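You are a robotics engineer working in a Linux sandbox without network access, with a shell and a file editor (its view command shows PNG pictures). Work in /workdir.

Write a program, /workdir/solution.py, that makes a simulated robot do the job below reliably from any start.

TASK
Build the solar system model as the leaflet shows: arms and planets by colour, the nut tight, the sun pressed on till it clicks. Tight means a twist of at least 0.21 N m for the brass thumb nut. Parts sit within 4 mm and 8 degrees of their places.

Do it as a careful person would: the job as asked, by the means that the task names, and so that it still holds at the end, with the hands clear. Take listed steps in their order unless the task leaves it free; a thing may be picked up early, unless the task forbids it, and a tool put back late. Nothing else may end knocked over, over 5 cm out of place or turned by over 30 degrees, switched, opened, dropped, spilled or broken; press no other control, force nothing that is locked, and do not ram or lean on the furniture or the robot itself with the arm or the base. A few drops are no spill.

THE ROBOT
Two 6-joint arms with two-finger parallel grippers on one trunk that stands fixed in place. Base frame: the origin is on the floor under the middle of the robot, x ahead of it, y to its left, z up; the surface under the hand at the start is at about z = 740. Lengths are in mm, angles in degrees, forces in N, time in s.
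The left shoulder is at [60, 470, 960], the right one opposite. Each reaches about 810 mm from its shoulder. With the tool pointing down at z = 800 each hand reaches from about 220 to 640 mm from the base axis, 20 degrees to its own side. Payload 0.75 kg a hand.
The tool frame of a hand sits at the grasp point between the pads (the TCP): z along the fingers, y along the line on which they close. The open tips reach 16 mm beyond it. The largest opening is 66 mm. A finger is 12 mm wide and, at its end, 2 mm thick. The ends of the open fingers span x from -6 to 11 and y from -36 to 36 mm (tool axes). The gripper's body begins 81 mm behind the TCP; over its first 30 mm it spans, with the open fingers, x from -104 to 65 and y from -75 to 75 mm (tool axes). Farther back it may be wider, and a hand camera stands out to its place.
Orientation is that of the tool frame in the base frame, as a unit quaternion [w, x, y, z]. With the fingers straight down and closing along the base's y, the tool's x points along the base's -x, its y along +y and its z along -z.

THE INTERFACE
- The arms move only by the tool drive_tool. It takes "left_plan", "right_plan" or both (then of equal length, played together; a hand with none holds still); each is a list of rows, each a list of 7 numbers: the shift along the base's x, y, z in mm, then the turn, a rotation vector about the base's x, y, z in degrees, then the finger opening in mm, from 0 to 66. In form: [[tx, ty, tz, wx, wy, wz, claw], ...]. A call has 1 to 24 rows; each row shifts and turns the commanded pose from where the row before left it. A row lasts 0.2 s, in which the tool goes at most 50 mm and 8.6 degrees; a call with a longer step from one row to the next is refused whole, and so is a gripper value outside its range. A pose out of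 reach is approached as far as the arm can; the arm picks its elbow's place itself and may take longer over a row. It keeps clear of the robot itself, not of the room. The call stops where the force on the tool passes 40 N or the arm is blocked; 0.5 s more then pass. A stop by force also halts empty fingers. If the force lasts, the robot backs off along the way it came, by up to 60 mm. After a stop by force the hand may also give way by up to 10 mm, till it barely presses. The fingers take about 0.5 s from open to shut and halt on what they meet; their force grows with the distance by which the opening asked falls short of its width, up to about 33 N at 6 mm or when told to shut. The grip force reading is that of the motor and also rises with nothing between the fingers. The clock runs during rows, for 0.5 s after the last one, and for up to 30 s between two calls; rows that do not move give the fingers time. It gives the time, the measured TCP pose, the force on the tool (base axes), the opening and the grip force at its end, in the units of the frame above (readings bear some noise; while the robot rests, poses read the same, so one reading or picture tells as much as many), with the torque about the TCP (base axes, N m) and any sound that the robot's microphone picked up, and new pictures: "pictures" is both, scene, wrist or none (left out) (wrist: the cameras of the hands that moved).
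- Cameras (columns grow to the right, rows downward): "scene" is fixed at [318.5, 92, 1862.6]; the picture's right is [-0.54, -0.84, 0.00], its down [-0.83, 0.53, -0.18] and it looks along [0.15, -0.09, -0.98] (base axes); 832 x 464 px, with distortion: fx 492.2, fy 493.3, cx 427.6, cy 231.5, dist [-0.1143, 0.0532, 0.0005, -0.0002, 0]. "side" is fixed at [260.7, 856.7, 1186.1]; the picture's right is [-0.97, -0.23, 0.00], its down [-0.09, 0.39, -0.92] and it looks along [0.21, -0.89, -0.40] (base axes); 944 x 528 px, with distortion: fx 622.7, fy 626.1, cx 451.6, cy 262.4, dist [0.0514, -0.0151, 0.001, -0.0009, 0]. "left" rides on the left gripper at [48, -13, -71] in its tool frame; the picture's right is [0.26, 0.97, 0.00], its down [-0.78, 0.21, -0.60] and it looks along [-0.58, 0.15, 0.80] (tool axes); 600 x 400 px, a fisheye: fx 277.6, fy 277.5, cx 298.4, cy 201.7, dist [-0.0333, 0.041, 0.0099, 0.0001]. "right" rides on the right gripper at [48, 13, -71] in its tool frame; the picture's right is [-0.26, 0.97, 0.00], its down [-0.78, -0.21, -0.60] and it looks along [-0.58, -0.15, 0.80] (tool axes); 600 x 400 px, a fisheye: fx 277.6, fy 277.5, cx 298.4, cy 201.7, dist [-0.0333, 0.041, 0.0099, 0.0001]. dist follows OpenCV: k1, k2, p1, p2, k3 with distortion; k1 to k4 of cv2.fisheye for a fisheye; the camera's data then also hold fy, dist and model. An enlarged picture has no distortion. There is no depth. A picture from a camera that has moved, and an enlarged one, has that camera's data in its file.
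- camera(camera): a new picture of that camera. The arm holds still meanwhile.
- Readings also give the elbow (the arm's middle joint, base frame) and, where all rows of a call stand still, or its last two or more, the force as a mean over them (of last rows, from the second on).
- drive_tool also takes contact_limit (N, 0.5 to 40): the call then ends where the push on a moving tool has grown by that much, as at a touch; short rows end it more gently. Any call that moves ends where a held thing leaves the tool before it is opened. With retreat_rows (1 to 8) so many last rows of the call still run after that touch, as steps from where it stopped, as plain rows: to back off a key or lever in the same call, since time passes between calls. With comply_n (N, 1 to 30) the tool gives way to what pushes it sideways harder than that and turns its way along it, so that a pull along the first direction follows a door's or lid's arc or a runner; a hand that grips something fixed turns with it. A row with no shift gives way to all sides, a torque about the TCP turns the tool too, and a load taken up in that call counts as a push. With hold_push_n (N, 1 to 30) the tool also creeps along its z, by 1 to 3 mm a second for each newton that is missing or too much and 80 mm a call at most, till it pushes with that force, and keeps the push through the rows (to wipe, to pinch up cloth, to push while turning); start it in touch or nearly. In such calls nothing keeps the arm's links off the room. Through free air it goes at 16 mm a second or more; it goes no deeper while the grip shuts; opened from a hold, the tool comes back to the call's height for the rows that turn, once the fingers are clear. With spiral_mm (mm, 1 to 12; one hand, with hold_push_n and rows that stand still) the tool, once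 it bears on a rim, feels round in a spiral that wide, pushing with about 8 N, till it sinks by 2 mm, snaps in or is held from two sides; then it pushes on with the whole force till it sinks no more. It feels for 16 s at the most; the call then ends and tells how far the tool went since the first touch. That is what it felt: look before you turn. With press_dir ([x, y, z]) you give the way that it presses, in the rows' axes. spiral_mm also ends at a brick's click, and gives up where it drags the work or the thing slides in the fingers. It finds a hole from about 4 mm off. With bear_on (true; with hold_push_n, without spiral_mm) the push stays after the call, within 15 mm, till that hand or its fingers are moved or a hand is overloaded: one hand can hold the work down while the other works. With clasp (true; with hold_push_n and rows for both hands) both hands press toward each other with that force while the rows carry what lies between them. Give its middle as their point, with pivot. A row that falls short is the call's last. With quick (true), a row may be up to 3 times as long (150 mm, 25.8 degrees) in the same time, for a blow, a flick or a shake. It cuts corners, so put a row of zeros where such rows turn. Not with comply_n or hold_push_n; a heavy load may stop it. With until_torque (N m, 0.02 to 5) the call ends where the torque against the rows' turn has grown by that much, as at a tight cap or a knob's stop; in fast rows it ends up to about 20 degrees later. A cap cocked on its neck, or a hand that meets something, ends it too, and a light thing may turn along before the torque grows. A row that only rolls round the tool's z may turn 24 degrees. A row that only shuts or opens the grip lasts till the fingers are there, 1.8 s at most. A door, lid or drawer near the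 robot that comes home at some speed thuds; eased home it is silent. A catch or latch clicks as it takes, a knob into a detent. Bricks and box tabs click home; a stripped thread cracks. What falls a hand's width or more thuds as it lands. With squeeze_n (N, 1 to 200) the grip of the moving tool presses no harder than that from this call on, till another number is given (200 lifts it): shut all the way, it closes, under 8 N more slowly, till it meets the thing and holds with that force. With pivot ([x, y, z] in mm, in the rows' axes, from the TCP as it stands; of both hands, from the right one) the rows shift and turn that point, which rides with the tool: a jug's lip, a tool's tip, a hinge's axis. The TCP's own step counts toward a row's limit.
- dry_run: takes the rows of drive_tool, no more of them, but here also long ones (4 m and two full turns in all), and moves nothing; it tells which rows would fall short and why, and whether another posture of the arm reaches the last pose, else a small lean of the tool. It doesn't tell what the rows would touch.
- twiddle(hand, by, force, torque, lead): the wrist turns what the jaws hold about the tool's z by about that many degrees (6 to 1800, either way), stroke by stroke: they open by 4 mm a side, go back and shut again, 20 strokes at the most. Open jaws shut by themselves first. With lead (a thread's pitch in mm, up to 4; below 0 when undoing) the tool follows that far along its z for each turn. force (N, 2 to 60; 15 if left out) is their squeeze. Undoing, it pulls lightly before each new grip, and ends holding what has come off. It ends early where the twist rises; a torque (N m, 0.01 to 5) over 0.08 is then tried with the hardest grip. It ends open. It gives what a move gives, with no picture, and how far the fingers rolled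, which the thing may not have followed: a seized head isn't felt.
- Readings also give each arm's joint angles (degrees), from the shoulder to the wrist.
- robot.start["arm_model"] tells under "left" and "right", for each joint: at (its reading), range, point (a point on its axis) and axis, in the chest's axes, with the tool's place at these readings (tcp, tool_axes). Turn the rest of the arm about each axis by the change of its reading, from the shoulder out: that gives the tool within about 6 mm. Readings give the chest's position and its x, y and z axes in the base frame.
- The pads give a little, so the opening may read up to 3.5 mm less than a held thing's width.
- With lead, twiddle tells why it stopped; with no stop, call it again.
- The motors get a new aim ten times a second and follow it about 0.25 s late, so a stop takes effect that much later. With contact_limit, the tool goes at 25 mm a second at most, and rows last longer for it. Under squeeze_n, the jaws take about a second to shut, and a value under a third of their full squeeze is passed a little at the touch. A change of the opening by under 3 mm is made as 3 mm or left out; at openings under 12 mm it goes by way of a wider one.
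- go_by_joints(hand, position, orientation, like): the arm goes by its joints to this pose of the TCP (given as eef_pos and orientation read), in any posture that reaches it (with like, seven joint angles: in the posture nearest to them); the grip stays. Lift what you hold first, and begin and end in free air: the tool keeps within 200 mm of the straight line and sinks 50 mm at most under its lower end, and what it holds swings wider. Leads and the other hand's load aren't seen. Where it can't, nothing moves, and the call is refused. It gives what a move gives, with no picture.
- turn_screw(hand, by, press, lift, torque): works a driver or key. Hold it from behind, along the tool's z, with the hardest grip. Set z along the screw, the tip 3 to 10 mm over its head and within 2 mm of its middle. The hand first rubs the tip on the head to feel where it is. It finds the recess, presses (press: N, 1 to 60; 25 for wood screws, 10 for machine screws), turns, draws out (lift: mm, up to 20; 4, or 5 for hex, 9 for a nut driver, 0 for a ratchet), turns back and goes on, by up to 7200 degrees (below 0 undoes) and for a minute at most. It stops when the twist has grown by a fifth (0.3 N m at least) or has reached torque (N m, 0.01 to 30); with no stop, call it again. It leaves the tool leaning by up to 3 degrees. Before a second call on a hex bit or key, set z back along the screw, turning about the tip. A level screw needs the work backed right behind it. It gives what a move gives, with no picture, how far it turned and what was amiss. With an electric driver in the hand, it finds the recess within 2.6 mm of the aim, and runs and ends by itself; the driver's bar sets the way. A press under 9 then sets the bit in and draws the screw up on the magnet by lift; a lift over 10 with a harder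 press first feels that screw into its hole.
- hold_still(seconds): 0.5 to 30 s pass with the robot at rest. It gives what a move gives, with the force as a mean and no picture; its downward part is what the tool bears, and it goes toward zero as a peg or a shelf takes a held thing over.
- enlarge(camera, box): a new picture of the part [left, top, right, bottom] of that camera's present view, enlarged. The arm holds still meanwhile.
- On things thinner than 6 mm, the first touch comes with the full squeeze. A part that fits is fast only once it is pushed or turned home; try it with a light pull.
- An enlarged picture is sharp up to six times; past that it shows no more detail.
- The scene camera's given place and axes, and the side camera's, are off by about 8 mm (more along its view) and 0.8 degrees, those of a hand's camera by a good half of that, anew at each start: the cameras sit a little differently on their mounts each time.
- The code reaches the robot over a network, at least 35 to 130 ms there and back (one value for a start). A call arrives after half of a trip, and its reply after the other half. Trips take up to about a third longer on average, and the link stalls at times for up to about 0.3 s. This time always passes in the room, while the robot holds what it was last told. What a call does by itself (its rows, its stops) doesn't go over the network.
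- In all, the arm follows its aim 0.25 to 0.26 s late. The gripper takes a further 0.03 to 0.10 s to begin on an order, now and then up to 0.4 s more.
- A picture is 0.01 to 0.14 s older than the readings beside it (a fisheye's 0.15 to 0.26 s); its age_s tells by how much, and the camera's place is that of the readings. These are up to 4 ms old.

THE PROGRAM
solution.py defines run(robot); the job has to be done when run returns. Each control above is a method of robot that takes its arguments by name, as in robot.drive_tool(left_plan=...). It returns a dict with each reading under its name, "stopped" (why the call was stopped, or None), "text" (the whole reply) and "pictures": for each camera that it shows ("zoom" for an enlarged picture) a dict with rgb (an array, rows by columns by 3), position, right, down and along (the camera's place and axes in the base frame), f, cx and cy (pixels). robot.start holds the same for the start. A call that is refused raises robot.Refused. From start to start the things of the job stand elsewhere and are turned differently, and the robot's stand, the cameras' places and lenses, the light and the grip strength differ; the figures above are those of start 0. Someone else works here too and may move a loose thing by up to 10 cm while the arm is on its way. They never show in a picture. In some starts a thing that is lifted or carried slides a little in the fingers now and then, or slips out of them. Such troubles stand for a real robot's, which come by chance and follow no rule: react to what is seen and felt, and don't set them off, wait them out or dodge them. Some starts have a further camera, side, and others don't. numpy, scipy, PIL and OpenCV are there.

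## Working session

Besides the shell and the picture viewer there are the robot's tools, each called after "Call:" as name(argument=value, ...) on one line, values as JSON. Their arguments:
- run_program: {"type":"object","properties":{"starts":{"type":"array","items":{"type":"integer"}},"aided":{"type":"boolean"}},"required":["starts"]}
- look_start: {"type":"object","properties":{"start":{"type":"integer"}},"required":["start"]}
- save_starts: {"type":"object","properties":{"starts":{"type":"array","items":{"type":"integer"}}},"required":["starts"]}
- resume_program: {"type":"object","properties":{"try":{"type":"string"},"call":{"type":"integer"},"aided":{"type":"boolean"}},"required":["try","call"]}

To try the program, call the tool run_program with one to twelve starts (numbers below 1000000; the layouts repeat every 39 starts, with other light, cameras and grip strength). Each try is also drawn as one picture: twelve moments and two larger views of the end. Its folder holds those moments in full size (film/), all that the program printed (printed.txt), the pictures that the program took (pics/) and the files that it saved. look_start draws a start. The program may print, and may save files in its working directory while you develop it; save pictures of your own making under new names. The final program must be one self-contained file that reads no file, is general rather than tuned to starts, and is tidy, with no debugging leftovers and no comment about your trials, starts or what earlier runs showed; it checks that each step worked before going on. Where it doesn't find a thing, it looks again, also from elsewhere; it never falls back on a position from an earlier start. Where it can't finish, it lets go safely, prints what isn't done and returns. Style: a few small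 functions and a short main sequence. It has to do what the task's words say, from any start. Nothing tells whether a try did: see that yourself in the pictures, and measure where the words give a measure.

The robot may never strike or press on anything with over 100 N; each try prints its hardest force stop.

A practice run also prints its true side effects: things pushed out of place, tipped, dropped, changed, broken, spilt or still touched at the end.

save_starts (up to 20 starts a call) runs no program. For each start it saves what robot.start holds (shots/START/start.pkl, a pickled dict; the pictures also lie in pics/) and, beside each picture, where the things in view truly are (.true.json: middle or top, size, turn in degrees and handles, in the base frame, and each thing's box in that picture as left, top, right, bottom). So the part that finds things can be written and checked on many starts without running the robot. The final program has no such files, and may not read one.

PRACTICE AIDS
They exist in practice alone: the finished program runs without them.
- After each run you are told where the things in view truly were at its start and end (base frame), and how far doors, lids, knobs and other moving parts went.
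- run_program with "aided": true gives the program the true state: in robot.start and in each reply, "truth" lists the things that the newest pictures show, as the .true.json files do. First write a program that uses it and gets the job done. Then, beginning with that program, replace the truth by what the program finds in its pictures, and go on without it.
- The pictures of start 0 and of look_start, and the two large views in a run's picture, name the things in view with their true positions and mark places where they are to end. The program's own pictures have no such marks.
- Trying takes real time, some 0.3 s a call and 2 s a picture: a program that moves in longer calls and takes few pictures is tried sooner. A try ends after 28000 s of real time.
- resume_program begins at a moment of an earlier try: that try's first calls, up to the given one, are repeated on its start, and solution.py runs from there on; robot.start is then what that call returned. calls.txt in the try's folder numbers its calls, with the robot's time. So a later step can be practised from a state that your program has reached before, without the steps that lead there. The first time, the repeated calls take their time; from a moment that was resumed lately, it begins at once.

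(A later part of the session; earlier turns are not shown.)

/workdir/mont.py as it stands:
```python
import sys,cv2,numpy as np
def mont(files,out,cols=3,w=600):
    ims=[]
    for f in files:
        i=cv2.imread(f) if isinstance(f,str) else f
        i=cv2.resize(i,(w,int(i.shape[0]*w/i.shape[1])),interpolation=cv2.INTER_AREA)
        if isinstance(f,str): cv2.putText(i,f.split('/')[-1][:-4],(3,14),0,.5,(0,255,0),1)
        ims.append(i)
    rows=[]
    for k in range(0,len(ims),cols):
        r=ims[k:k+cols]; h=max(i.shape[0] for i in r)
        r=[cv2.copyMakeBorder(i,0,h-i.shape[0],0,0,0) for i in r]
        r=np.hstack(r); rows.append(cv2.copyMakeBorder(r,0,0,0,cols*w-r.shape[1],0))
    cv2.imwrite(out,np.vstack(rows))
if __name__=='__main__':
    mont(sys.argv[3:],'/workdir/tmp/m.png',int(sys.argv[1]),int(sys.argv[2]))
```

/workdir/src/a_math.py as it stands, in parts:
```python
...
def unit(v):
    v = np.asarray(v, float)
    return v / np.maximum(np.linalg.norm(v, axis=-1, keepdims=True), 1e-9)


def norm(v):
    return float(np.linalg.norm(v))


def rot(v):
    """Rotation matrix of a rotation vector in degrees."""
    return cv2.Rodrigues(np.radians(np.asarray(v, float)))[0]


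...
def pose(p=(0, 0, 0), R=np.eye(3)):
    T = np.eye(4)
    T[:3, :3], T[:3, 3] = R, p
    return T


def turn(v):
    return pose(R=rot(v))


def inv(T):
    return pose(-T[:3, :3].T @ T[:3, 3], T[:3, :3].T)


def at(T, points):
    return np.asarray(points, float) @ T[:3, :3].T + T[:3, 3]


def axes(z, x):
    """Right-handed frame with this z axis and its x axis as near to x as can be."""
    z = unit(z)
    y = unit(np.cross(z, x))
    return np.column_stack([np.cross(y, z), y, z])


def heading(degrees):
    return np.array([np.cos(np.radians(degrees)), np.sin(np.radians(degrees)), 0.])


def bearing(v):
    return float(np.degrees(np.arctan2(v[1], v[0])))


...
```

Call:
run_program(starts=[8,34,1,6], aided=true)

```text
start 8: the program ran to its end; ended at 128 s after 115 calls; force stops 0; side effects: none; picture: runs/006_start8/film.png
truly, at the start (base frame, mm): solar system base middle [369.0, 32.0, 794.0], turned -145.0 degrees; mercury arm middle [421.0, 355.0, 757.0], turned -24.0 degrees; venus arm middle [582.0, 410.0, 757.0], turned -128.0 degrees; earth arm middle [296.0, 232.0, 757.0], turned -134.0 degrees; mars arm middle [517.0, 248.0, 757.0], turned 160.0 degrees; jupiter arm middle [479.0, 426.0, 758.0], turned -105.0 degrees; saturn arm middle [320.0, 394.0, 758.0], turned 18.0 degrees; uranus arm middle [551.0, 250.0, 771.0], turned -95.0 degrees; neptune arm middle [375.0, 335.0, 757.0], turned -104.0 degrees; mercury ball middle [380.0, -421.0, 767.0], turned 81.0 degrees; venus ball middle [412.0, -285.0, 770.0], turned 71.0 degrees; earth ball middle [508.0, -323.0, 771.0], turned -174.0 degrees; mars ball middle [329.0, -235.0, 769.0], turned 80.0 degrees; jupiter ball middle [318.0, -338.0, 781.0], turned 110.0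 degrees; saturn ball middle [466.0, -199.0, 766.0], turned 29.0 degrees; uranus ball middle [335.0, -278.0, 774.0], turned 178.0 degrees
truly, at the end (base frame, mm): solar system base middle [369.0, 32.0, 794.0], turned -145.0 degrees; mercury arm middle [421.0, 355.0, 757.0], turned -24.0 degrees; venus arm middle [582.0, 410.0, 757.0], turned -128.0 degrees; earth arm middle [296.0, 232.0, 757.0], turned -134.0 degrees; mars arm middle [517.0, 248.0, 757.0], turned 160.0 degrees; jupiter arm middle [479.0, 426.0, 758.0], turned -105.0 degrees; saturn arm middle [320.0, 394.0, 758.0], turned 18.0 degrees; uranus arm middle [551.0, 250.0, 771.0], turned -95.0 degrees; neptune arm middle [375.0, 335.0, 757.0], turned -104.0 degrees; mercury ball middle [380.0, -421.0, 767.0], turned 81.0 degrees; venus ball middle [412.0, -285.0, 770.0], turned 71.0 degrees; earth ball middle [508.0, -323.0, 771.0], turned -174.0 degrees; mars ball middle [329.0, -235.0, 769.0], turned 80.0 degrees; jupiter ball middle [318.0, -338.0, 781.0], turned 110.0 degrees; saturn ball middle [466.0, -199.0, 766.0], turned 29.0 degrees; uranus ball middle [335.0, -278.0, 774.0], turned 178.0 degrees
   -1.2 1003.7] err [-2.4  2.6 -1.1  0.3  0.4  0.3] F [-13.8, -14.3, -5.9] None
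go right [368.8  13.7 908.3] err [ 0.7 -4.6 -8.9 -1.   1.  -0.1] F [12.0, 18.3, -1.1] None
go right [315.7  49.5 904.9] err [-2.2  2.8 11.9  0.9 -0.1  1.6] F [-6.9, -19.0, -1.7] None
go right [366.4  -1.4 914.1] err [  6.7  -0.5 -14.2  -1.3   0.2  -1.1] F [11.9, 15.0, -1.2] None
go right [336.7 -41.1 914.7] err [-0.6 -0.9  6.4  0.5  0.6  0.5] F [9.1, 9.6, -2.5] None
go right [302.8 -37.6 996.5] err [-3.5  0.6 -5.7 -0.   0.7  0.2] F [1.1, 0.5, -6.8] None
go right [341.7  -5.9 917.9] err [-1.3  0.4 12.1  1.1 -0.2  0.3] F [-8.1, -10.0, -1.7] None
go right [393.5 -46.4 954.2] err [ 4.3  0.3 -0.5  0.2 -0.1 -0.4] F [-7.8, -7.4, -1.5] None
go right [343.5 -32.9 960.5] err [-2.1  3.5 -8.9 -0.6  1.5  0.8] F [10.4, 13.0, 0.6] None
go right [ 310.9   13.2 1006.2] err [-0.1 -1.8  9.5  0.9 -0.6  0.8] F [-9.3, -17.1, -6.9] None
go right [407.5 -89.5 936.8] err [ 1.8 -2.7 -7.5 -0.9  1.4 -0.9] F [15.2, 8.9, -1.4] None
go right [3.075e+02 7.000e-01 9.161e+02] err [-2.9  3.7 -3.6 -0.8  0.5  2. ] F [8.1, 16.1, -1.4] None
go right [3.802e+02 9.000e-01 9.001e+02] err [ 4.2 -5.9 11.6  0.7 -0.4 -1.7] F [-12.4, -15.2, -2.1] None
go right [426.  -89.1 968. ] err [  2.8   3.6 -11.5  -0.3   1.1  -0.4] F [17.8, 12.8, -0.4] None
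go right [399.2 -14.7 909. ] err [-7.4  1.6 12.9  1.1  0.6  1. ] F [-14.1, -15.2, -2.9] None
go right [3.497e+02 9.000e-01 9.651e+02] err [  0.7   1.8 -12.9  -0.9   0.4   1. ] F [12.8, 22.2, 2.8] None
go right [ 365.7 -123.6  938.9] err [-0.2 -2.   5.6  0.5  0.6 -0.7] F [10.0, 6.8, -0.9] None
go right [326.5 -16.4 935.5] err [-2.6 -4.6  7.3  0.7  0.1  1. ] F [-6.1, -11.6, -1.8] None
go right [420.  -90.8 918.9] err [ 4.7  4.4  5.2  0.1 -0.6 -0.7] F [2.1, 0.7, 3.9] None
go right [285.7  42.9 958.3] err [-4.1  1.2 -7.7 -0.5  1.4  1.1] F [-4.2, -20.5, -3.6] None
go right [304.8 -52.  969.8] err [ 2.6 -0.1 -5.5 -0.4  0.4 -1.6] F [4.3, 11.3, -0.2] None
go right [323.9 -56.1 949.1] err [ 0.8 -1.6  0.  -0.2  0.6  0.2] F [6.2, 12.1, -1.4] None
go right [393.8 -48.1 913.6] err [-1.4 -0.1  4.7  1.1  0.3 -0.3] F [-8.9, -8.6, -1.5] None
go right [381.   14.7 903.1] err [ 0.3  0.1 -0.5  0.5  0.5  0.3] F [-11.1, -15.9, -2.9] None
go right [285.2 -42.5 969.1] err [ 3.2  0.5 -3.  -1.   0.3 -0.1] F [5.0, 13.6, -0.1] None
go right [ 330. -130. 1000.] err [-3.  -1.4  7.3 -1.8  2.4  0.1] F [-8.4, -9.0, -4.8] None
go right [ 230. -480. 1060.] err [ 5.3  1.5  6.9  0.6 -0.5 -0.3] F [6.1, -0.3, 4.8] None

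start 34: the program ran to its end; ended at 148 s after 117 calls; force stops 0; side effects: none; picture: runs/006_start34/film.png
truly, at the start (base frame, mm): solar system base middle [372.0, 1.0, 794.0], turned -63.0 degrees; mercury arm middle [429.0, 423.0, 757.0], turned -141.0 degrees; venus arm middle [512.0, 420.0, 757.0], turned 57.0 degrees; earth arm middle [298.0, 296.0, 757.0], turned -44.0 degrees; mars arm middle [528.0, 219.0, 757.0], turned 114.0 degrees; jupiter arm middle [489.0, 369.0, 771.0], turned -86.0 degrees; saturn arm middle [310.0, 394.0, 758.0], turned -109.0 degrees; uranus arm middle [598.0, 254.0, 757.0], turned 161.0 degrees; neptune arm middle [420.0, 254.0, 771.0], turned -86.0 degrees; mercury ball middle [438.0, -363.0, 767.0], turned -72.0 degrees; venus ball middle [565.0, -329.0, 770.0], turned 15.0 degrees; earth ball middle [410.0, -284.0, 771.0], turned 8.0 degrees; mars ball middle [293.0, -218.0, 769.0], turned -5.0 degrees; jupiter ball middle [311.0, -333.0, 781.0], turned 108.0 degrees; saturn ball middle [505.0, -221.0, 777.0], turned -26.0 degrees; uranus ball middle [389.0, -381.0, 774.0], turned 96.0 degrees
truly, at the end (base frame, mm): solar system base middle [372.0, 1.0, 794.0], turned -63.0 degrees; mercury arm middle [429.0, 423.0, 757.0], turned -141.0 degrees; venus arm middle [512.0, 420.0, 757.0], turned 57.0 degrees; earth arm middle [298.0, 296.0, 757.0], turned -44.0 degrees; mars arm middle [528.0, 219.0, 757.0], turned 114.0 degrees; jupiter arm middle [489.0, 369.0, 771.0], turned -86.0 degrees; saturn arm middle [310.0, 394.0, 758.0], turned -109.0 degrees; uranus arm middle [598.0, 254.0, 757.0], turned 161.0 degrees; neptune arm middle [420.0, 254.0, 771.0], turned -86.0 degrees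; mercury ball middle [438.0, -363.0, 767.0], turned -72.0 degrees; venus ball middle [565.0, -329.0, 770.0], turned 15.0 degrees; earth ball middle [410.0, -284.0, 771.0], turned 8.0 degrees; mars ball middle [293.0, -218.0, 769.0], turned -5.0 degrees; jupiter ball middle [311.0, -333.0, 781.0], turned 108.0 degrees; saturn ball middle [505.0, -221.0, 777.0], turned -26.0 degrees; uranus ball middle [389.0, -381.0, 774.0], turned 96.0 degrees
[-6.7, -8.3, 0.7] None
go right [285.3 -54.6 900.5] err [ 0.8  5.9 -5.  -0.2  0.1 -0.3] F [3.3, 10.2, -3.6] None
go right [308.6 -93.9 970.9] err [ 0.7 -0.5  3.4 -0.   0.7  0.5] F [8.0, 8.8, -0.8] None
go right [421.8 -54.7 957.3] err [-2.4 -2.3  2.   0.5 -0.1 -0.7] F [-11.9, -9.7, -2.2] None
go right [365.9 -36.7 969.2] err [ 1.5  2.9 -8.9 -0.4  1.6  0.6] F [12.0, 13.1, 0.7] None
go right [323.2 -24.3 905.5] err [-0.4 -1.9  0.1 -0.3 -0.2  0.3] F [7.4, 12.8, -1.9] None
go right [ 323.9   19.4 1008.5] err [ 1.   2.5  9.9  1.  -0.4  0.2] F [-9.9, -17.1, -7.9] None
go right [414.4 -94.9 951.9] err [ -0.2  -2.2 -10.2  -0.8   1.3  -0.6] F [15.0, 9.4, -1.8] None
go right [306.7 -13.  917.2] err [-3.   1.3  0.5 -0.7  0.8  1.9] F [5.9, 13.8, -1.2] None
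go right [376.9 -23.8 902. ] err [ 1.3 -3.4 10.9  1.1 -0.5 -1.1] F [-10.1, -12.1, -1.6] None
go right [398.8 -93.8 908.9] err [  0.6   1.8 -11.5  -0.9   1.4   0.2] F [13.4, 8.6, -2.8] None
go right [379.8 -26.  901.2] err [-3.5  0.9 11.5  1.7 -0.4  0.9] F [-10.6, -11.6, -1.9] None
go right [ 416.3 -109.3  977.3] err [  3.7  -1.  -16.   -1.6   1.5  -0.6] F [1.9, 1.3, -6.5] None
go right [395.7 -42.6 911.2] err [-3.3  1.9 15.8  1.4 -0.5  0.9] F [-10.4, -11.9, -1.2] None
go right [339.3 -26.5 963.9] err [  1.7   1.6 -11.8  -0.7   1.    1. ] F [10.5, 17.6, 1.1] None
go right [ 350.8 -153.7  938.5] err [ 0.9 -2.5  8.9  0.5  0.4 -0.9] F [9.2, 5.9, -0.8] None
go right [319.1 -49.2 931.9] err [-2.5 -3.   4.3  0.6 -0.2  0.9] F [-2.7, -7.6, 1.1] None
go right [ 410.1 -127.1  918.3] err [ 3.2  2.   3.3  0.5 -0.2 -0.6] F [1.2, 0.9, 3.7] None
go right [278.    2.7 953.5] err [-5.1  0.4 -5.1 -0.6  1.3  0.6] F [-3.6, -14.7, -1.8] None
go right [298.3 -94.7 961. ] err [ 4.9  1.9 -3.5 -0.2  0.1 -1. ] F [3.9, 9.7, -1.4] None
go right [321.4 -98.5 941.5] err [-1.6 -1.2 -0.   0.1  0.4  0.2] F [4.1, 9.6, -1.2] None
go right [393.6 -18.5 962.3] err [ 0.3 -0.5  2.7  0.8  0.2 -0.1] F [-11.9, -16.6, -5.1] None
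go right [396.1 -83.4 911.2] err [-0.7  0.2 -9.8 -0.8  1.2 -0.1] F [11.2, 9.2, -2.7] None
go right [384.3 -19.1 902.7] err [-1.2 -1.2  9.5  1.4 -0.   0.5] F [-9.2, -12.2, -1.2] None
go right [291.2 -81.6 967.2] err [ 5.   2.6 -4.  -1.  -0.2  0.1] F [4.1, 9.4, -0.4] None
go right [373.7 -19.4 979.4] err [-3.  -2.9  6.6  0.9 -0.  -0.4] F [-9.1, -13.2, -4.0] None
go right [ 330. -130. 1000.] err [ 2.9  4.  -7.7 -1.8  1.9  0.3] F [9.0, 11.6, 1.0] None
go right [ 230. -480. 1060.] err [ 1.  -0.9 11.8  0.7 -1.2 -0.5] F [5.5, 0.0, 3.2] None

start 1: the program ran to its end; ended at 119 s after 115 calls; force stops 0; side effects: none; picture: runs/006_start1/film.png
truly, at the start (base frame, mm): solar system base middle [484.0, -44.0, 794.0], turned 76.0 degrees; mercury arm middle [467.0, 373.0, 758.0], turned -109.0 degrees; venus arm middle [657.0, 311.0, 758.0], turned -124.0 degrees; earth arm middle [407.0, 96.0, 746.0], turned -169.0 degrees; mars arm middle [555.0, 289.0, 757.0], turned -12.0 degrees; jupiter arm middle [563.0, 353.0, 757.0], turned 124.0 degrees; saturn arm middle [362.0, 378.0, 758.0], turned -93.0 degrees; uranus arm middle [611.0, 212.0, 771.0], turned -87.0 degrees; neptune arm middle [367.0, 223.0, 757.0], turned 2.0 degrees; mercury ball middle [357.0, -335.0, 767.0], turned -134.0 degrees; venus ball middle [546.0, -379.0, 770.0], turned 103.0 degrees; earth ball middle [600.0, -375.0, 771.0], turned 61.0 degrees; mars ball middle [343.0, -259.0, 769.0], turned 155.0 degrees; jupiter ball middle [352.0, -397.0, 781.0], turned 167.0 degrees; saturn ball middle [434.0, -221.0, 766.0], turned 27.0 degrees; uranus ball middle [499.0, -398.0, 774.0], turned 169.0 degrees
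truly, at the end (base frame, mm): solar system base middle [484.0, -44.0, 794.0], turned 76.0 degrees; mercury arm middle [467.0, 373.0, 758.0], turned -109.0 degrees; venus arm middle [657.0, 311.0, 758.0], turned -124.0 degrees; earth arm middle [407.0, 96.0, 746.0], turned -169.0 degrees; mars arm middle [555.0, 289.0, 757.0], turned -12.0 degrees; jupiter arm middle [563.0, 353.0, 757.0], turned 124.0 degrees; saturn arm middle [362.0, 378.0, 758.0], turned -93.0 degrees; uranus arm middle [611.0, 212.0, 771.0], turned -87.0 degrees; neptune arm middle [367.0, 223.0, 757.0], turned 2.0 degrees; mercury ball middle [357.0, -335.0, 767.0], turned -134.0 degrees; venus ball middle [546.0, -379.0, 770.0], turned 103.0 degrees; earth ball middle [600.0, -375.0, 771.0], turned 61.0 degrees; mars ball middle [343.0, -259.0, 769.0], turned 155.0 degrees; jupiter ball middle [352.0, -397.0, 781.0], turned 167.0 degrees; saturn ball middle [434.0, -221.0, 766.0], turned 27.0 degrees; uranus ball middle [499.0, -398.0, 774.0], turned 169.0 degrees
-5.8] None
go right [388.1  20.  986.2] err [-2.7  3.9  2.4  0.7  0.2  0.5] F [-4.8, -8.7, -0.8] None
go right [441.2 -48.7 905.6] err [  6.3  -5.9 -14.6  -1.4   0.4  -1.2] F [12.2, 14.8, -1.9] None
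go right [ 461.  -118.3  916.5] err [-1.6  2.5  3.8  1.   1.3  0. ] F [12.6, 7.3, -2.2] None
go right [468.6 -86.8 926.2] err [-2.9 -1.8  8.2  1.2 -0.4  0.1] F [-11.5, -8.5, -2.2] None
go right [406.3 -52.2 970. ] err [ 1.4  4.2 -8.7 -0.7  0.9  0.7] F [10.3, 13.2, 0.2] None
go right [451.2 -66.8 945.1] err [ 1.6 -6.2 10.4  0.2 -0.7 -0.8] F [-11.5, -11.3, -3.5] None
go right [415.  -77.4 945.1] err [-0.9  4.1 -9.2 -0.4  1.3  0.6] F [10.4, 11.8, -0.2] None
go right [471.1 -84.6 945.3] err [-0.8 -2.2  8.5  0.9 -0.6 -0.6] F [-14.1, -10.4, -3.4] None
go right [422.5 -95.2 923.5] err [-0.1  2.3 -8.8 -0.5  1.5  0.6] F [10.9, 10.0, -1.8] None
go right [ 448.9 -121.   907.8] err [ 2.3 -1.3  8.5  0.9 -1.3 -0.3] F [2.9, 3.3, -0.4] None
go right [407.5 -69.4 990.8] err [-3.9  0.6 -0.1  0.5  1.   0.6] F [-9.5, -11.8, -4.7] None
go right [ 500.2 -121.2  932.1] err [ 3.2 -5.3 -0.5 -0.3  0.  -1.5] F [-18.1, -9.6, -3.0] None
go right [415.9 -38.2 974.2] err [-2.   4.8  1.4 -0.2  0.8  1.5] F [-12.5, -17.4, -6.4] None
go right [ 519.1 -144.5  913.5] err [ 3.8 -2.8 -7.  -0.8  0.9 -1.5] F [14.8, 6.4, 1.2] None
go right [ 479.8 -115.3  909.9] err [-4.2  3.5 -4.7 -0.1  1.3  1.2] F [15.6, 10.4, -1.5] None
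go right [457.1 -87.9 916.9] err [0.1 1.  0.2 0.1 0.1 0.9] F [12.9, 12.9, 0.2] None
go right [405.7 -77.1 942.7] err [ 1.5 -2.3  2.4  0.2 -0.2  0.5] F [8.9, 13.0, -0.9] None
go right [ 494.9 -138.3  972.6] err [ 1.6 -3.1  7.4  0.4 -0.5 -1. ] F [-13.9, -8.6, -3.8] None
go right [ 563.4 -192.5  925. ] err [-2.  -0.3 -2.1  0.   0.9 -0.7] F [-21.0, -6.4, -2.3] None
go right [ 454.5 -184.5  971.6] err [ 0.9  3.5 -2.4 -0.2  1.1  1.4] F [12.3, 6.1, -0.8] None
go right [ 474.7 -140.3  958.7] err [-2.8 -1.5  6.   0.9 -0.7  0.1] F [-9.9, -5.9, -3.1] None
go right [412.9 -15.2 962.6] err [ 0.1  2.7 -0.5 -0.6  0.1  1.2] F [-9.4, -17.8, -3.5] None
go right [411.5 -32.1 907. ] err [ -0.7   1.  -11.3  -0.8   0.9  -0.4] F [7.8, 16.7, -3.3] None
go right [439.2 -88.1 910.5] err [ 3.8 -0.8  2.3  0.1  0.5 -0.6] F [9.7, 10.4, -2.1] None
go right [423.3  -3.  948. ] err [-1.5 -0.   8.4  1.5  0.2  1.1] F [-10.2, -18.2, -4.3] None
go right [ 330. -130. 1000.] err [ 2.2  2.1 -3.6 -1.3  1.8 -0. ] F [7.9, 11.3, 2.6] None
go right [ 230. -480. 1060.] err [ 0.5 -1.5 10.7  1.1 -0.8 -0.7] F [4.2, -0.5, 2.8] None

start 6: the program ran to its end; ended at 112 s after 115 calls; force stops 0; side effects: none; picture: runs/006_start6/film.png
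truly, at the start (base frame, mm): solar system base middle [471.0, -76.0, 794.0], turned -21.0 degrees; mercury arm middle [400.0, 295.0, 765.0], turned -93.0 degrees; venus arm middle [646.0, 273.0, 757.0], turned 134.0 degrees; earth arm middle [359.0, 115.0, 753.0], turned 139.0 degrees; mars arm middle [492.0, 231.0, 757.0], turned -14.0 degrees; jupiter arm middle [532.0, 368.0, 758.0], turned -115.0 degrees; saturn arm middle [322.0, 340.0, 758.0], turned -105.0 degrees; uranus arm middle [605.0, 195.0, 771.0], turned -94.0 degrees; neptune arm middle [462.0, 305.0, 757.0], turned -3.0 degrees; mercury ball middle [422.0, -416.0, 767.0], turned -83.0 degrees; venus ball middle [561.0, -373.0, 770.0], turned -7.0 degrees; earth ball middle [451.0, -336.0, 771.0], turned -129.0 degrees; mars ball middle [358.0, -236.0, 758.0], turned 42.0 degrees; jupiter ball middle [377.0, -369.0, 781.0], turned 90.0 degrees; saturn ball middle [515.0, -292.0, 777.0], turned 6.0 degrees; uranus ball middle [447.0, -471.0, 774.0], turned -150.0 degrees
truly, at the end (base frame, mm): solar system base middle [523.0, -98.0, 794.0], turned -21.0 degrees; mercury arm middle [400.0, 295.0, 765.0], turned -93.0 degrees; venus arm middle [646.0, 273.0, 757.0], turned 134.0 degrees; earth arm middle [359.0, 115.0, 753.0], turned 139.0 degrees; mars arm middle [492.0, 231.0, 757.0], turned -14.0 degrees; jupiter arm middle [532.0, 368.0, 758.0], turned -115.0 degrees; saturn arm middle [322.0, 340.0, 758.0], turned -105.0 degrees; uranus arm middle [605.0, 195.0, 771.0], turned -94.0 degrees; neptune arm middle [462.0, 305.0, 757.0], turned -3.0 degrees; mercury ball middle [422.0, -416.0, 767.0], turned -83.0 degrees; venus ball middle [561.0, -373.0, 770.0], turned -7.0 degrees; earth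 ball middle [451.0, -336.0, 771.0], turned -129.0 degrees; mars ball middle [358.0, -236.0, 758.0], turned 42.0 degrees; jupiter ball middle [377.0, -369.0, 781.0], turned 90.0 degrees; saturn ball middle [515.0, -292.0, 777.0], turned 6.0 degrees; uranus ball middle [447.0, -471.0, 774.0], turned -150.0 degrees
33.7 -95.9 956.4] err [ 2.8  3.3 -8.6 -0.3  1.3 -0.4] F [10.5, 10.1, -0.4] None
go right [483.9 -97.4 948.7] err [ 0.4 -2.4  8.3  0.9 -0.6 -0.5] F [-13.3, -9.3, -3.0] None
go right [ 427.1 -106.1  934.7] err [-0.6  0.8 -8.7 -0.5  1.2  0.5] F [10.6, 9.1, -1.4] None
go right [ 446.7 -133.   919.3] err [ 2.3 -0.6  6.4  0.6 -0.8 -0.4] F [3.3, 2.4, -0.8] None
go right [407.8 -51.1 995.1] err [-4.5  2.9  3.   0.7  0.7  1.1] F [-9.8, -11.4, -3.8] None
go right [ 489.3 -122.9  943.1] err [ 3.9 -5.4  2.6 -0.5 -0.  -1.6] F [-3.7, -3.5, 2.5] None
go right [ 434.4 -111.1  901.3] err [ -2.9   2.9 -11.6  -0.6   1.9   1.1] F [11.0, 8.6, -2.5] None
go right [392.5 -34.1 966.1] err [-0.6  0.7  7.5  0.9 -0.7  1.6] F [-8.9, -14.8, -3.9] None
go right [ 494.4 -156.7  927.6] err [  3.8  -4.3 -10.6  -1.2   1.5  -1.6] F [17.0, 6.1, -0.2] None
go right [422.  -79.3 998.6] err [-4.3  7.7 -2.1 -0.2  1.2  2.2] F [-1.1, 0.8, -4.9] None
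go right [ 494.5 -130.4  959.4] err [ 6.3 -7.8 12.4  0.9 -0.9 -2.2] F [-16.7, -11.1, -5.0] None
go right [ 456.2 -140.8  912.3] err [-3.8  2.7 -7.9 -0.4  1.5  0.6] F [12.3, 7.6, -1.8] None
go right [ 432.6 -115.5  915.6] err [-1.7  1.8 -0.   0.2  0.2  1. ] F [10.4, 10.0, -0.1] None
go right [ 375.4 -106.1  934.4] err [ 0.8  0.6  1.6 -0.1 -0.4  0.9] F [6.0, 11.1, -0.9] None
go right [ 466.  -101.9  922.5] err [ 0.6 -3.7  7.5  0.6 -0.3 -1.3] F [-12.2, -10.7, -2.4] None
go right [ 465.  -173.2  971.5] err [ 2.2  1.6 -9.6 -0.4  1.3 -0.2] F [12.8, 7.7, 1.1] None
go right [ 534.  -231.6  925.5] err [-2.5 -2.8  8.7  0.7 -0.7 -0.9] F [-14.7, -3.3, -1.3] None
go right [ 426.4 -225.8  961.9] err [ 0.3  4.2 -2.4 -0.2  1.4  1.1] F [10.4, 4.3, -0.9] None
go right [ 452.1 -182.7  952.3] err [-3.  -1.8  4.2  0.9 -0.8 -0.2] F [-6.8, -6.0, -1.7] None
go right [377.5 -32.  966.1] err [-0.5  2.3 -1.7 -1.   1.1  1.8] F [-6.0, -15.2, -2.3] None
go right [397.1 -54.2 962.5] err [ 5.  -2.  -9.4 -0.8 -0.3 -1.7] F [8.3, 15.8, -0.1] None
go right [483.7 -93.5 903.1] err [-1.2 -2.9 10.4  0.8  0.5 -0.8] F [-12.9, -11.1, -0.9] None
go right [398.5 -64.1 907. ] err [ -1.2   3.  -10.8  -1.1   1.3   1. ] F [6.9, 12.7, -3.1] None
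go right [ 426.2 -120.1  910.5] err [ 1.1  0.4  3.1  0.7  0.4 -0.4] F [8.2, 8.3, -2.2] None
go right [450.8 -57.9 967.1] err [-0.9 -0.   5.3  1.2 -0.2 -0. ] F [-9.8, -12.6, -4.7] None
go right [ 330. -130. 1000.] err [ 3.1  1.9 -3.6 -1.6  1.9  0.2] F [9.0, 10.9, 2.1] None
go right [ 230. -480. 1060.] err [ 1.7 -0.1 11.1  0.9 -1.  -0.2] F [5.2, 0.1, 2.5] None
```

```bash
cd /workdir; ls runs; d=$(ls -d runs/*start8 | tail -1); head -40 $d/printed.txt; cd $d; python3 ../../mont.py 6 300 p00[1-9].jpg p01[0-5].jpg p03[0-8].jpg
```

```text
003_start0
004_start0
005_start0
006_start1
006_start34
006_start6
006_start8
left [-0.3  0.4 -0.1 -0.  -0.1 -0. ] [ 5.17273875e+01  1.49500683e+01  7.65303042e+01 -6.76680171e-02
  8.93431687e+01  5.14994667e+01] [51.7 15.1 76.3  0.  89.5 51.5]
right [ 0.1 -0.3  0.2  0.  -0.1  0. ] [5.21032021e+01 1.69814082e+01 7.81408014e+01 2.80961213e-02
 8.57723209e+01 5.18717293e+01] [52.1 17.1 78.   0.1 85.9 51.9]
go left [ 230.  480. 1060.] err [ 3.1 -3.9  7.2 -0.5 -0.7 -0.1] F [5.2, 0.3, 4.3] None
go right [ 230. -480. 1060.] err [ 3.9  3.1  4.8  0.5 -0.4 -0.2] F [6.1, -0.9, 4.2] None
go left [ 330.  130. 1000.] err [-4.9  8.  -5.7  0.5  0.2  0.2] F [-5.6, 9.0, -4.1] None
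go left [451.6 122.7 920.4] err [-1.7 -4.5 -1.4  1.7  0.9 -1. ] F [-7.7, 4.9, -0.7] None
go left [445.7  60.5 914.7] err [ 3.8  3.  -0.7  0.2 -0.3  0.5] F [-15.9, 13.6, -1.0] None
go left [315.7  43.  939.5] err [-2.7 -2.2 -6.2  1.8  0.4 -0.9] F [5.1, -13.5, -1.2] None
go left [343.5 118.9 969.8] err [ 2.6  0.1  2.9  0.2 -0.7  0.8] F [7.2, -8.2, -0.4] None
go left [404.5 117.5 998.7] err [-2.2  3.3  2.6 -0.5 -0.7  0.7] F [-9.6, 7.6, -3.1] None
go left [305.5 125.8 987.8] err [ 1.3 -3.3 -2.5  0.4  0.5 -0.4] F [5.9, -10.2, 1.1] None
go left [295.   54.8 959. ] err [-2.2  1.2  3.2 -0.1 -0.6 -0.2] F [-2.8, 10.5, -1.5] None
go left [385.7 150.5 910.7] err [ 0.2 -0.8 -3.7  0.9  0.7  0.1] F [10.9, -5.9, -2.0] None
go left [411.6 181.9 941.2] err [-1.6 -0.4  6.4 -0.4 -0.8  1. ] F [-9.7, 3.9, -1.3] None
go left [301.2  47.  989.3] err [-0.2 -0.1 -2.4  0.7  0.5 -1. ] F [-4.8, 12.6, -3.6] None
go left [361.9  65.7 986.9] err [ 4.6  1.6 -2.4  0.6 -0.7  0.8] F [-8.5, 13.3, -4.9] None
go left [428.1 146.2 937.7] err [ 0.  -0.8  1.4  0.2  0.   0.4] F [6.0, -2.4, 2.6] None
go left [379.6 136.1 970.1] err [-0.7 -2.7 -6.8 -0.2  0.9 -0.6] F [11.0, -9.3, 1.2] None
go left [380.  183.6 955. ] err [ 2.9 -0.7  2.2  1.1 -0.3  0.7] F [11.0, -5.6, -1.0] None
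go left [401.5  86.7 911.8] err [-5.1  3.7  4.8 -0.6 -0.8  0. ] F [-10.8, 7.5, -0.2] None
go left [323.  101.5 915.6] err [ 3.6 -0.3 -4.4  0.8  0.6 -0.3] F [7.5, -9.1, -1.9] None
go left [279.3  -7.1 917.8] err [-4.4  1.4  1.1  0.4 -0.3 -1.6] F [-4.2, 16.5, -1.6] None
go left [296.4 124.4 906.6] err [ 3.2 -3.5  0.8  0.3  0.9  1.4] F [5.4, -8.0, -2.0] None
go left [374.9 103.  930.2] err [-3.5  2.6  1.6  0.2 -0.8  0.3] F [-8.2, 6.7, -0.5] None
go left [363.   50.2 922.4] err [-0.4  0.7  0.  -0.3  0.2 -0.2] F [-9.0, 9.9, -1.1] None
go left [284.5 110.7 958.3] err [ 3.1 -1.9 -3.4  0.6  0.2  0.1] F [6.3, -7.5, -0.4] None
go left [285.9 -29.  911.2] err [-2.5  1.7  3.1  0.5 -0.4 -1.1] F [-5.0, 17.2, -2.4] None
go left [400.3  23.  951.4] err [ 3.5 -0.6  2.5  0.8 -0.8  1.6] F [-10.7, 11.5, -1.7] None
go left [358.5  36.5 943.5] err [ -2.6  -3.2 -10.9   0.7   1.6  -1.1] F [10.6, -13.4, 0.6] None
go left [316.4  87.  915.2] err [ 1.   1.9  5.3  0.1 -0.8  0.9] F [7.3, -8.8, -1.9] None
go left [338.2  48.9 965.5] err [-1.5  0.8  3.6 -0.2 -0.9 -0.2] F [-5.4, 8.5, -2.4] None
go left [ 330.  130. 1000.] err [ 2.3 -1.  -6.5  1.4  2.6  0.2] F [-1.3, 1.2, -5.4] None
go left [ 230.  480. 1060.] err [ 2.4 -0.9 13.3 -1.  -1.5  0. ] F [5.5, -0.1, 3.9] None
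go right [ 330. -130. 1000.] err [-0.9 -4.9 -0.6 -0.3  0.2  0.1] F [-6.9, -8.4, -4.4] None
go right [457.9 -55.4 956.3] err [ 0.7  1.2 -5.7 -1.9  0.3  0.4] F [-8.8, -6.1, 0.4] None
go right [ 408.1   -1.2 1003.7] err [-2.4  2.6 -1.1  0.3  0.4  0.3] F [-13.8, -14.3, -5.9] None
go right [368.8  13.7 908.3] err [ 0.7 -4.6 -8.9 -1.   1.  -0.1] F [12.0, 18.3, -1.1] None
go right [315.7  49.5 904.9] err [-2.2  2.8 11.9  0.9 -0.1  1.6] F [-6.9, -19.0, -1.7] None
```

View /workdir/tmp/m.png

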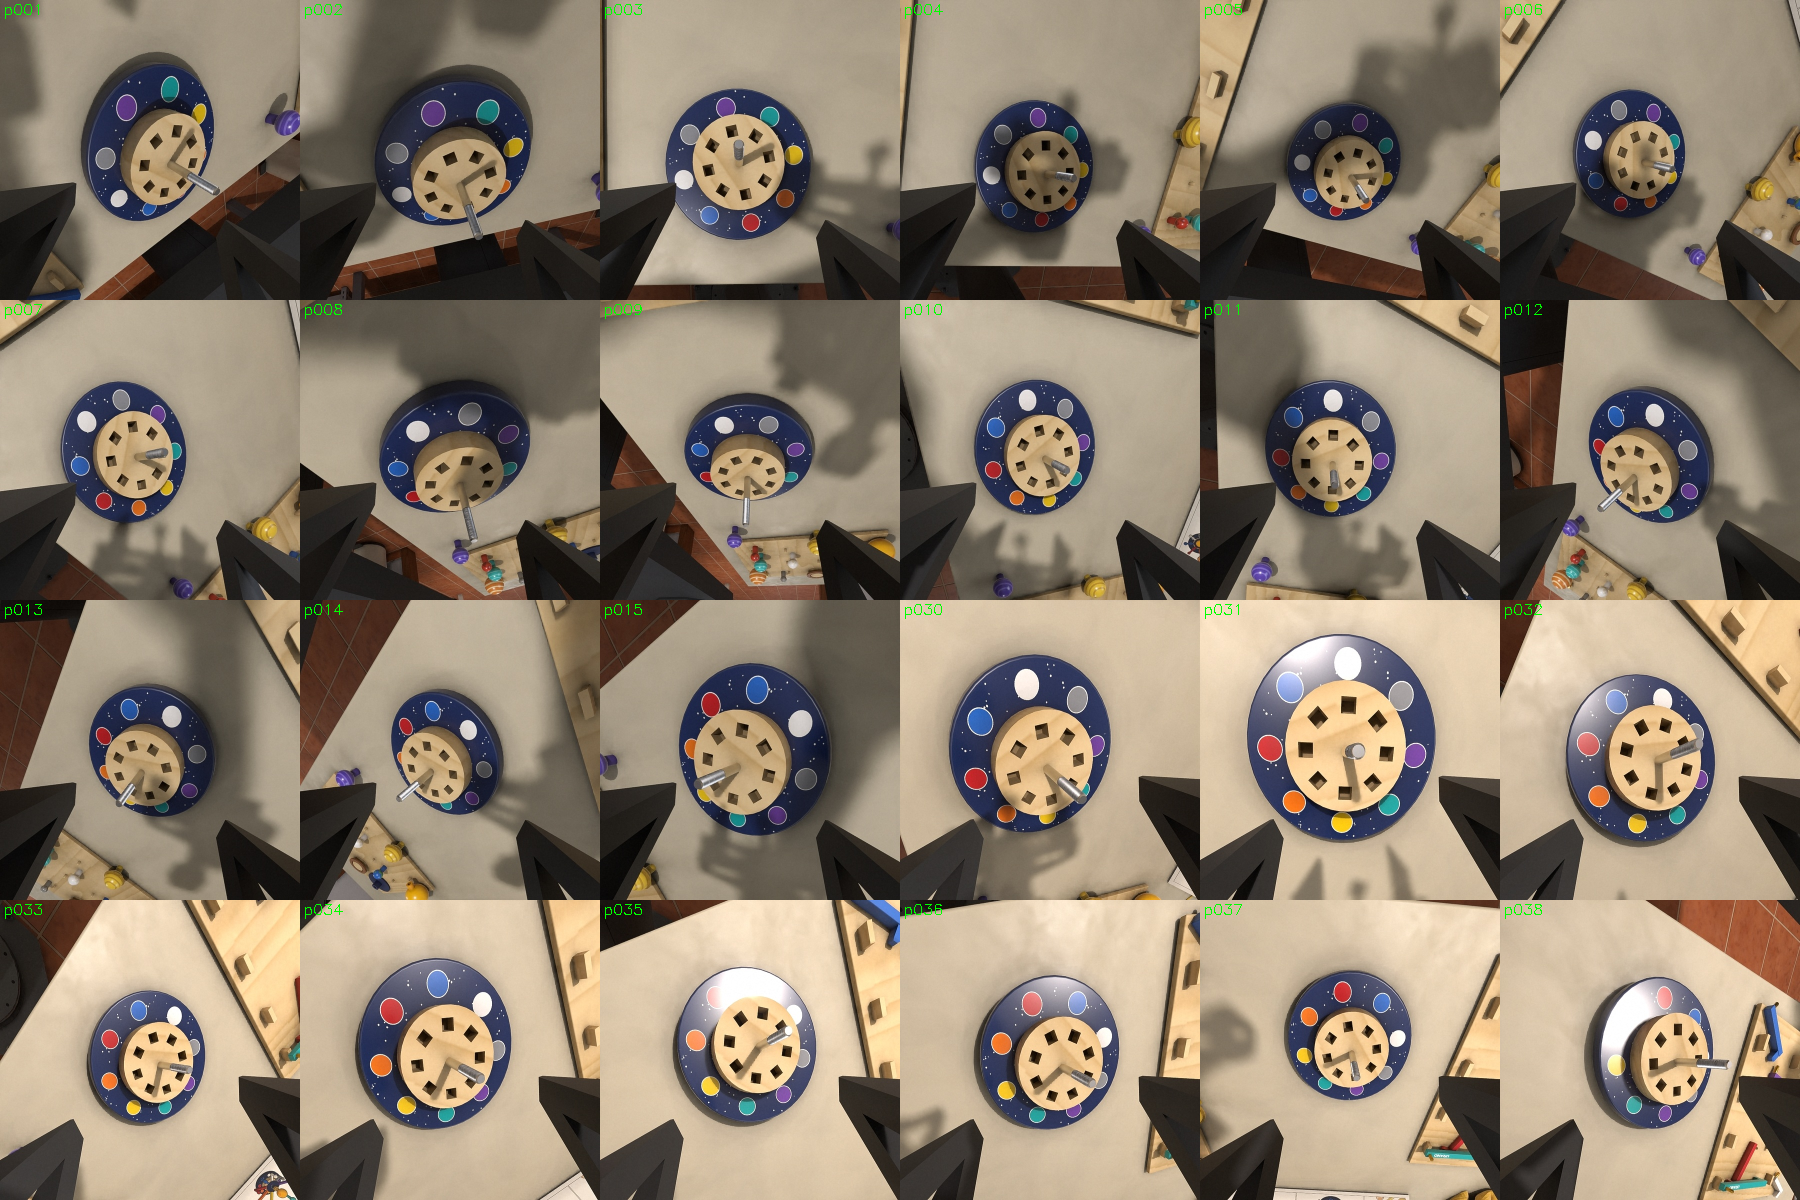

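```bash
cd /workdir && cat > src/b_vision.py <<'EOF'


# ---------------------------------------------------------------- pictures
class View:
    """A picture with its lens and the pose T of its camera (x right, y down, z along the view)."""

    def __init__(self, picture, T=None):
        self.rgb = picture['rgb'].astype(np.float32)
        self.smooth = cv2.GaussianBlur(self.rgb, (0, 0), 0.9)
        self.size = np.array(self.rgb.shape[1::-1])
        self.f = np.array([picture['f'], picture.get('fy', picture['f'])])
        self.c = np.array([picture['cx'], picture['cy']])
        self.lens, self.k = picture.get('model'), picture.get('dist')
        self.told = pose(picture['position'], axes(picture['along'], picture['right']))
        self.T = self.told if T is None else T

    def pixels(self, points):
        p = at(inv(self.T), points)
        xy = p[..., :2] / np.maximum(p[..., 2:], 1.)
        r = np.maximum(np.linalg.norm(xy, axis=-1, keepdims=True), 1e-9)
        return xy * self._bend(r) / r * self.f + self.c

    def rays(self, pixels):
        xy = (np.asarray(pixels, float) - self.c) / self.f
        r = np.maximum(np.linalg.norm(xy, axis=-1, keepdims=True), 1e-9)
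        table = np.tan(np.linspace(0, 1.45, 400))
        xy = xy / r * (np.interp(r, self._bend(table), table) if self.lens else r)
        return unit(np.concatenate([xy, np.ones_like(r)], -1)) @ self.T[:3, :3].T

    def _bend(self, r):
        if self.lens == 'fisheye':
            t = np.arctan(r)
            return t * (1 + sum(k * t ** (2 * i + 2) for i, k in enumerate(self.k)))
        if self.lens:
            s = np.minimum(r, 1.2) ** 2
            return r * (1 + self.k[0] * s + self.k[1] * s * s)
        return r

    def on_level(self, pixels, z):
        d = self.rays(pixels)
        return self.T[:3, 3] + d * (z - self.T[2, 3]) / np.minimum(d[..., 2:], -1e-3)

    def inside(self, pixels, margin=2):
        return ((pixels > margin) & (pixels < self.size - 1 - margin)).all(-1)


def sample(image, pixels):
    """Values of an image at an array of sub-pixel places."""
    flat = pixels.reshape(-1, 2).astype(np.float32)
    padded = np.resize(flat, (len(flat) // 1024 + 1, 1024, 2))
    out = cv2.remap(image, padded, None, cv2.INTER_LINEAR, borderMode=cv2.BORDER_REPLICATE)
    return out.reshape(-1, *image.shape[2:])[:len(flat)].reshape(pixels.shape[:-1] + image.shape[2:])


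# ---------------------------------------------------------------- solids
class Solid:
    """A box, an upright cylinder or a ball, with its half sizes, in the frame T of a part."""

    def __init__(self, kind, T, half, colour):
        self.kind, self.T, self.half, self.colour = kind, T, np.array(half, float), colour

    def moved(self, T):
        return Solid(self.kind, T @ self.T, self.half, self.colour)

    def hit(self, eye, rays):
        """Distance to the first hit of each ray (inf for a miss), and the surface normal there."""
        o, d, h = at(inv(self.T), eye), rays @ self.T[:3, :3], self.half
        d = np.where(np.abs(d) < 1e-9, 1e-9, d)
        near, far = np.minimum((-h - o) / d, (h - o) / d), np.maximum((-h - o) / d, (h - o) / d)
        curved = {'box': 0, 'rod': 2, 'ball': 3}[self.kind]
        if curved:
            a, b = (d[:, :curved] ** 2).sum(1), d[:, :curved] @ o[:curved]
            square = b * b - a * (o[:curved] @ o[:curved] - h[0] ** 2)
            root = np.sqrt(np.maximum(square, 0))
            near[:, :curved] = np.where(square > 0, (-b - root) / a, 1e9)[:, None]
            far[:, :curved] = ((-b + root) / a)[:, None]
        t, face = near.max(1), near.argmax(1)
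        normal = -np.sign(d) * np.eye(3)[face]
        if curved:
            radial = (o + d * t[:, None]) * (np.arange(3) < curved) / h[0]
            normal = np.where((face < curved)[:, None], radial, normal)
        return np.where((t < far.min(1)) & (t > 0), t, np.inf), normal @ self.T[:3, :3].T

    def distance(self, points):
        p = np.abs(at(inv(self.T), points))
        if self.kind == 'ball':
            return np.linalg.norm(p, axis=-1) - self.half[0]
        if self.kind == 'rod':
            p = np.stack([np.hypot(p[..., 0], p[..., 1]), p[..., 2]], -1)
        out = p - self.half[-p.shape[-1]:]
        return np.linalg.norm(np.maximum(out, 0), axis=-1) + np.minimum(out.max(-1), 0)

    def edges(self, eye, step):
        """Points and tangents, about a step apart, on all lines that may show as edges from the eye."""
        o, h = at(inv(self.T), eye), self.half
        lines, circles = [], []
        if self.kind == 'box':
            for i in range(3):
                a, b, c = np.roll(np.diag(h), -i, 0)
                lines += [(s * b + t * c, a) for s in (-1, 1) for t in (-1, 1) if h[i] > .2 and (h[2] > .2 or i == 2 or (s, t)[1 - i] > 0)]
        elif self.kind == 'rod':
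            circles = [(s * h[2] * Z, h[0], np.eye(3)) for s in ((-1, 1) if h[2] > .2 else (1,))]
            if h[2] > .2 and norm(o[:2]) > 1.1 * h[0]:
                spread = np.degrees(np.arccos(h[0] / norm(o[:2])))
                lines = [(h[0] * heading(bearing(o) + s * spread), h[2] * Z) for s in (-1, 1)]
        elif norm(o) > h[0]:
            k = (h[0] / norm(o)) ** 2
            circles = [(o * k, h[0] * np.sqrt(1 - k), axes(o, [.3, .5, .8]))]
        P, D = [np.zeros((0, 3))], [np.zeros((0, 3))]
        for middle, reach in lines:
            n = int(np.clip(2 * norm(reach) / step, 2, 40))
            P.append(middle + ((np.arange(n) + 1.) / (n + 1) * 2 - 1)[:, None] * reach)
            D.append(np.tile(unit(reach), (n, 1)))
        for middle, radius, R in circles:
            t = np.linspace(0, 2 * np.pi, int(np.clip(6.3 * radius / step, 10, 90)), endpoint=False)[:, None]
            P.append(middle + radius * (np.cos(t) * R[:, 0] + np.sin(t) * R[:, 1]))
            D.append(np.cos(t) * R[:, 1] - np.sin(t) * R[:, 0])
        return at(self.T, np.vstack(P)), np.vstack(D) @ self.T[:3, :3].T


def box(low, high, colour, T=np.eye(4)):
    low, high = np.array(low, float), np.array(high, float)
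    return Solid('box', T @ pose((low + high) / 2), (high - low) / 2, colour)


def rod(radius, z0, z1, colour, x=0., y=0.):
    return Solid('rod', pose([x, y, (z0 + z1) / 2]), [radius, radius, (z1 - z0) / 2], colour)


def ball(radius, z, colour):
    return Solid('ball', pose([0, 0, z]), [radius] * 3, colour)


def placed(solids, T):
    return [s.moved(T) for s in solids]


def cast(solids, eye, rays):
    """Which solid each ray meets first (-1 for none), how far off, and the normal there."""
    hits = [s.hit(eye, rays) for s in solids]
    t = np.array([h[0] for h in hits])
    first, rows = t.argmin(0), np.arange(len(rays))
    depth = t[first, rows]
    return np.where(np.isfinite(depth), first, -1), depth, np.array([h[1] for h in hits])[first, rows]


def outline(view, solids, T, hiders=(), spacing=7.):
    """The edges of a part at pose T that show in a view: points in the part's frame, their pixels,
    normals in the picture, and the colours on the near and the far side of each normal."""
    eye, world = view.T[:3, 3], placed(solids, T)
    found = [s.edges(eye, spacing * norm(s.T[:3, 3] - eye) / view.f[0]) for s in world]
    P, D = (np.vstack([f[i] for f in found]) for i in (0, 1))
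    owner = np.repeat(np.arange(len(world)), [len(f[0]) for f in found])
    uv = view.pixels(P)
    along = view.pixels(P + .1 * D) - uv
    keep = view.inside(uv, 4) & ((P - eye) @ view.T[:3, 2] > 20)
    keep &= np.linalg.norm(along, axis=1) > .025 * view.f[0] / np.linalg.norm(P - eye, axis=1)
    P, uv, owner, n = P[keep], uv[keep], owner[keep], unit(along[keep]) @ [[0, 1], [-1, 0]]
    world = world + list(hiders)
    colours = np.array([s.colour for s in world] + [''])
    reach = np.linalg.norm(P - eye, axis=1)
    (i, di, ni), (j, dj, nj) = (cast(world, eye, view.rays(uv + s * .6 * n)) for s in (-1, 1))
    di, dj = np.minimum(di, 1e5), np.minimum(dj, 1e5)
    slack = 1.5 + 4 * reach / view.f[0]
    own = ((i == owner) | (j == owner)) & (np.minimum(di, dj) > reach - slack - 2)
    distinct = (colours[i] != colours[j]) | ((ni * nj).sum(1) < .7) | (np.abs(di - dj) > 2 * slack + 2)
    keep = own & distinct
    return at(inv(T), P[keep]), uv[keep], n[keep], colours[i][keep], colours[j][keep]
EOF
cat > devlib.py <<'EOF'
import glob,pickle,sys,time
for _f in sorted(glob.glob('/workdir/src/[a-y]_*.py')): exec(compile(open(_f).read(),_f,'exec'))
from mont import mont
np.set_printoptions(precision=2,suppress=True,linewidth=200)
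def draw(view,items,img=None,scale=1):
    img=np.clip(view.rgb[...,::-1],0,255).astype(np.uint8).copy() if img is None else img
    if scale!=1: img=cv2.resize(img,None,fx=scale,fy=scale,interpolation=cv2.INTER_CUBIC)
    for solids,T,col in items:
        P,uv,n,a,b=outline(view,solids,T,spacing=5/scale)[:5]
        for p in (uv+.5)*scale-.5: cv2.circle(img,(int(round(p[0])),int(round(p[1]))),0 if scale<2 else 1,col,-1)
    return img
def load(f): return pickle.load(open(f,'rb'))
def tpose(st,h):
    q=st[h+'_orientation']; return pose(st[h+'_eef_pos'],Rotation.from_quat([*q[1:],q[0]]).as_matrix())
EOF
cat > t1.py <<'EOF'
from devlib import *
from scipy.optimize import least_squares
COL=['grey','white','blue','red','orange','yellow','teal','purple']
def base_model(g,a0=0):
    s=[rod(g['R'],0,g['h'],'navy'),rod(g['Rh'],g['h'],g['hh'],'wood'),rod(g['rp'],g['hh'],g['hp'],'steel')]
    for k,c in enumerate(COL):
        T=turn([0,0,45*k+a0]); w=g['w']/2
        s.append(box([g['rs']-w,-w,g['hh']],[g['rs']+w,w,g['hh']+.05],'hole',T))
        p=g['rd']*heading(45*k+a0); s.append(rod(g['dot'],g['h'],g['h']+.05,c,p[0],p[1]))
    return s
G=dict(R=80,h=18,Rh=46,hh=40,rp=4,hp=108,w=11,rs=31,rd=62,dot=10.5)
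if __name__=='__main__':
    d='runs/006_start8/'; tr=load(d+'truth.pkl')['solar system base']
    T=pose([*tr['centre'][:2],740],rot([0,0,tr['yaw']]))
    ims=[]
    for k in (1,3,7,15,31,34):
        v=View(load(d+f'p{k:03d}.pkl')); t=time.time()
        ims.append(draw(v,[(base_model(G),T,(0,255,0)),([rod(3,18,19,'x',62,0)],T,(0,0,255))])); print(time.time()-t)
    mont(ims,'tmp/m.png',3,600)
EOF
python3 t1.py
```

```text
0.017161846160888672
0.015266895294189453
0.013506650924682617
0.013806819915771484
0.013033390045166016
0.013180971145629883
```

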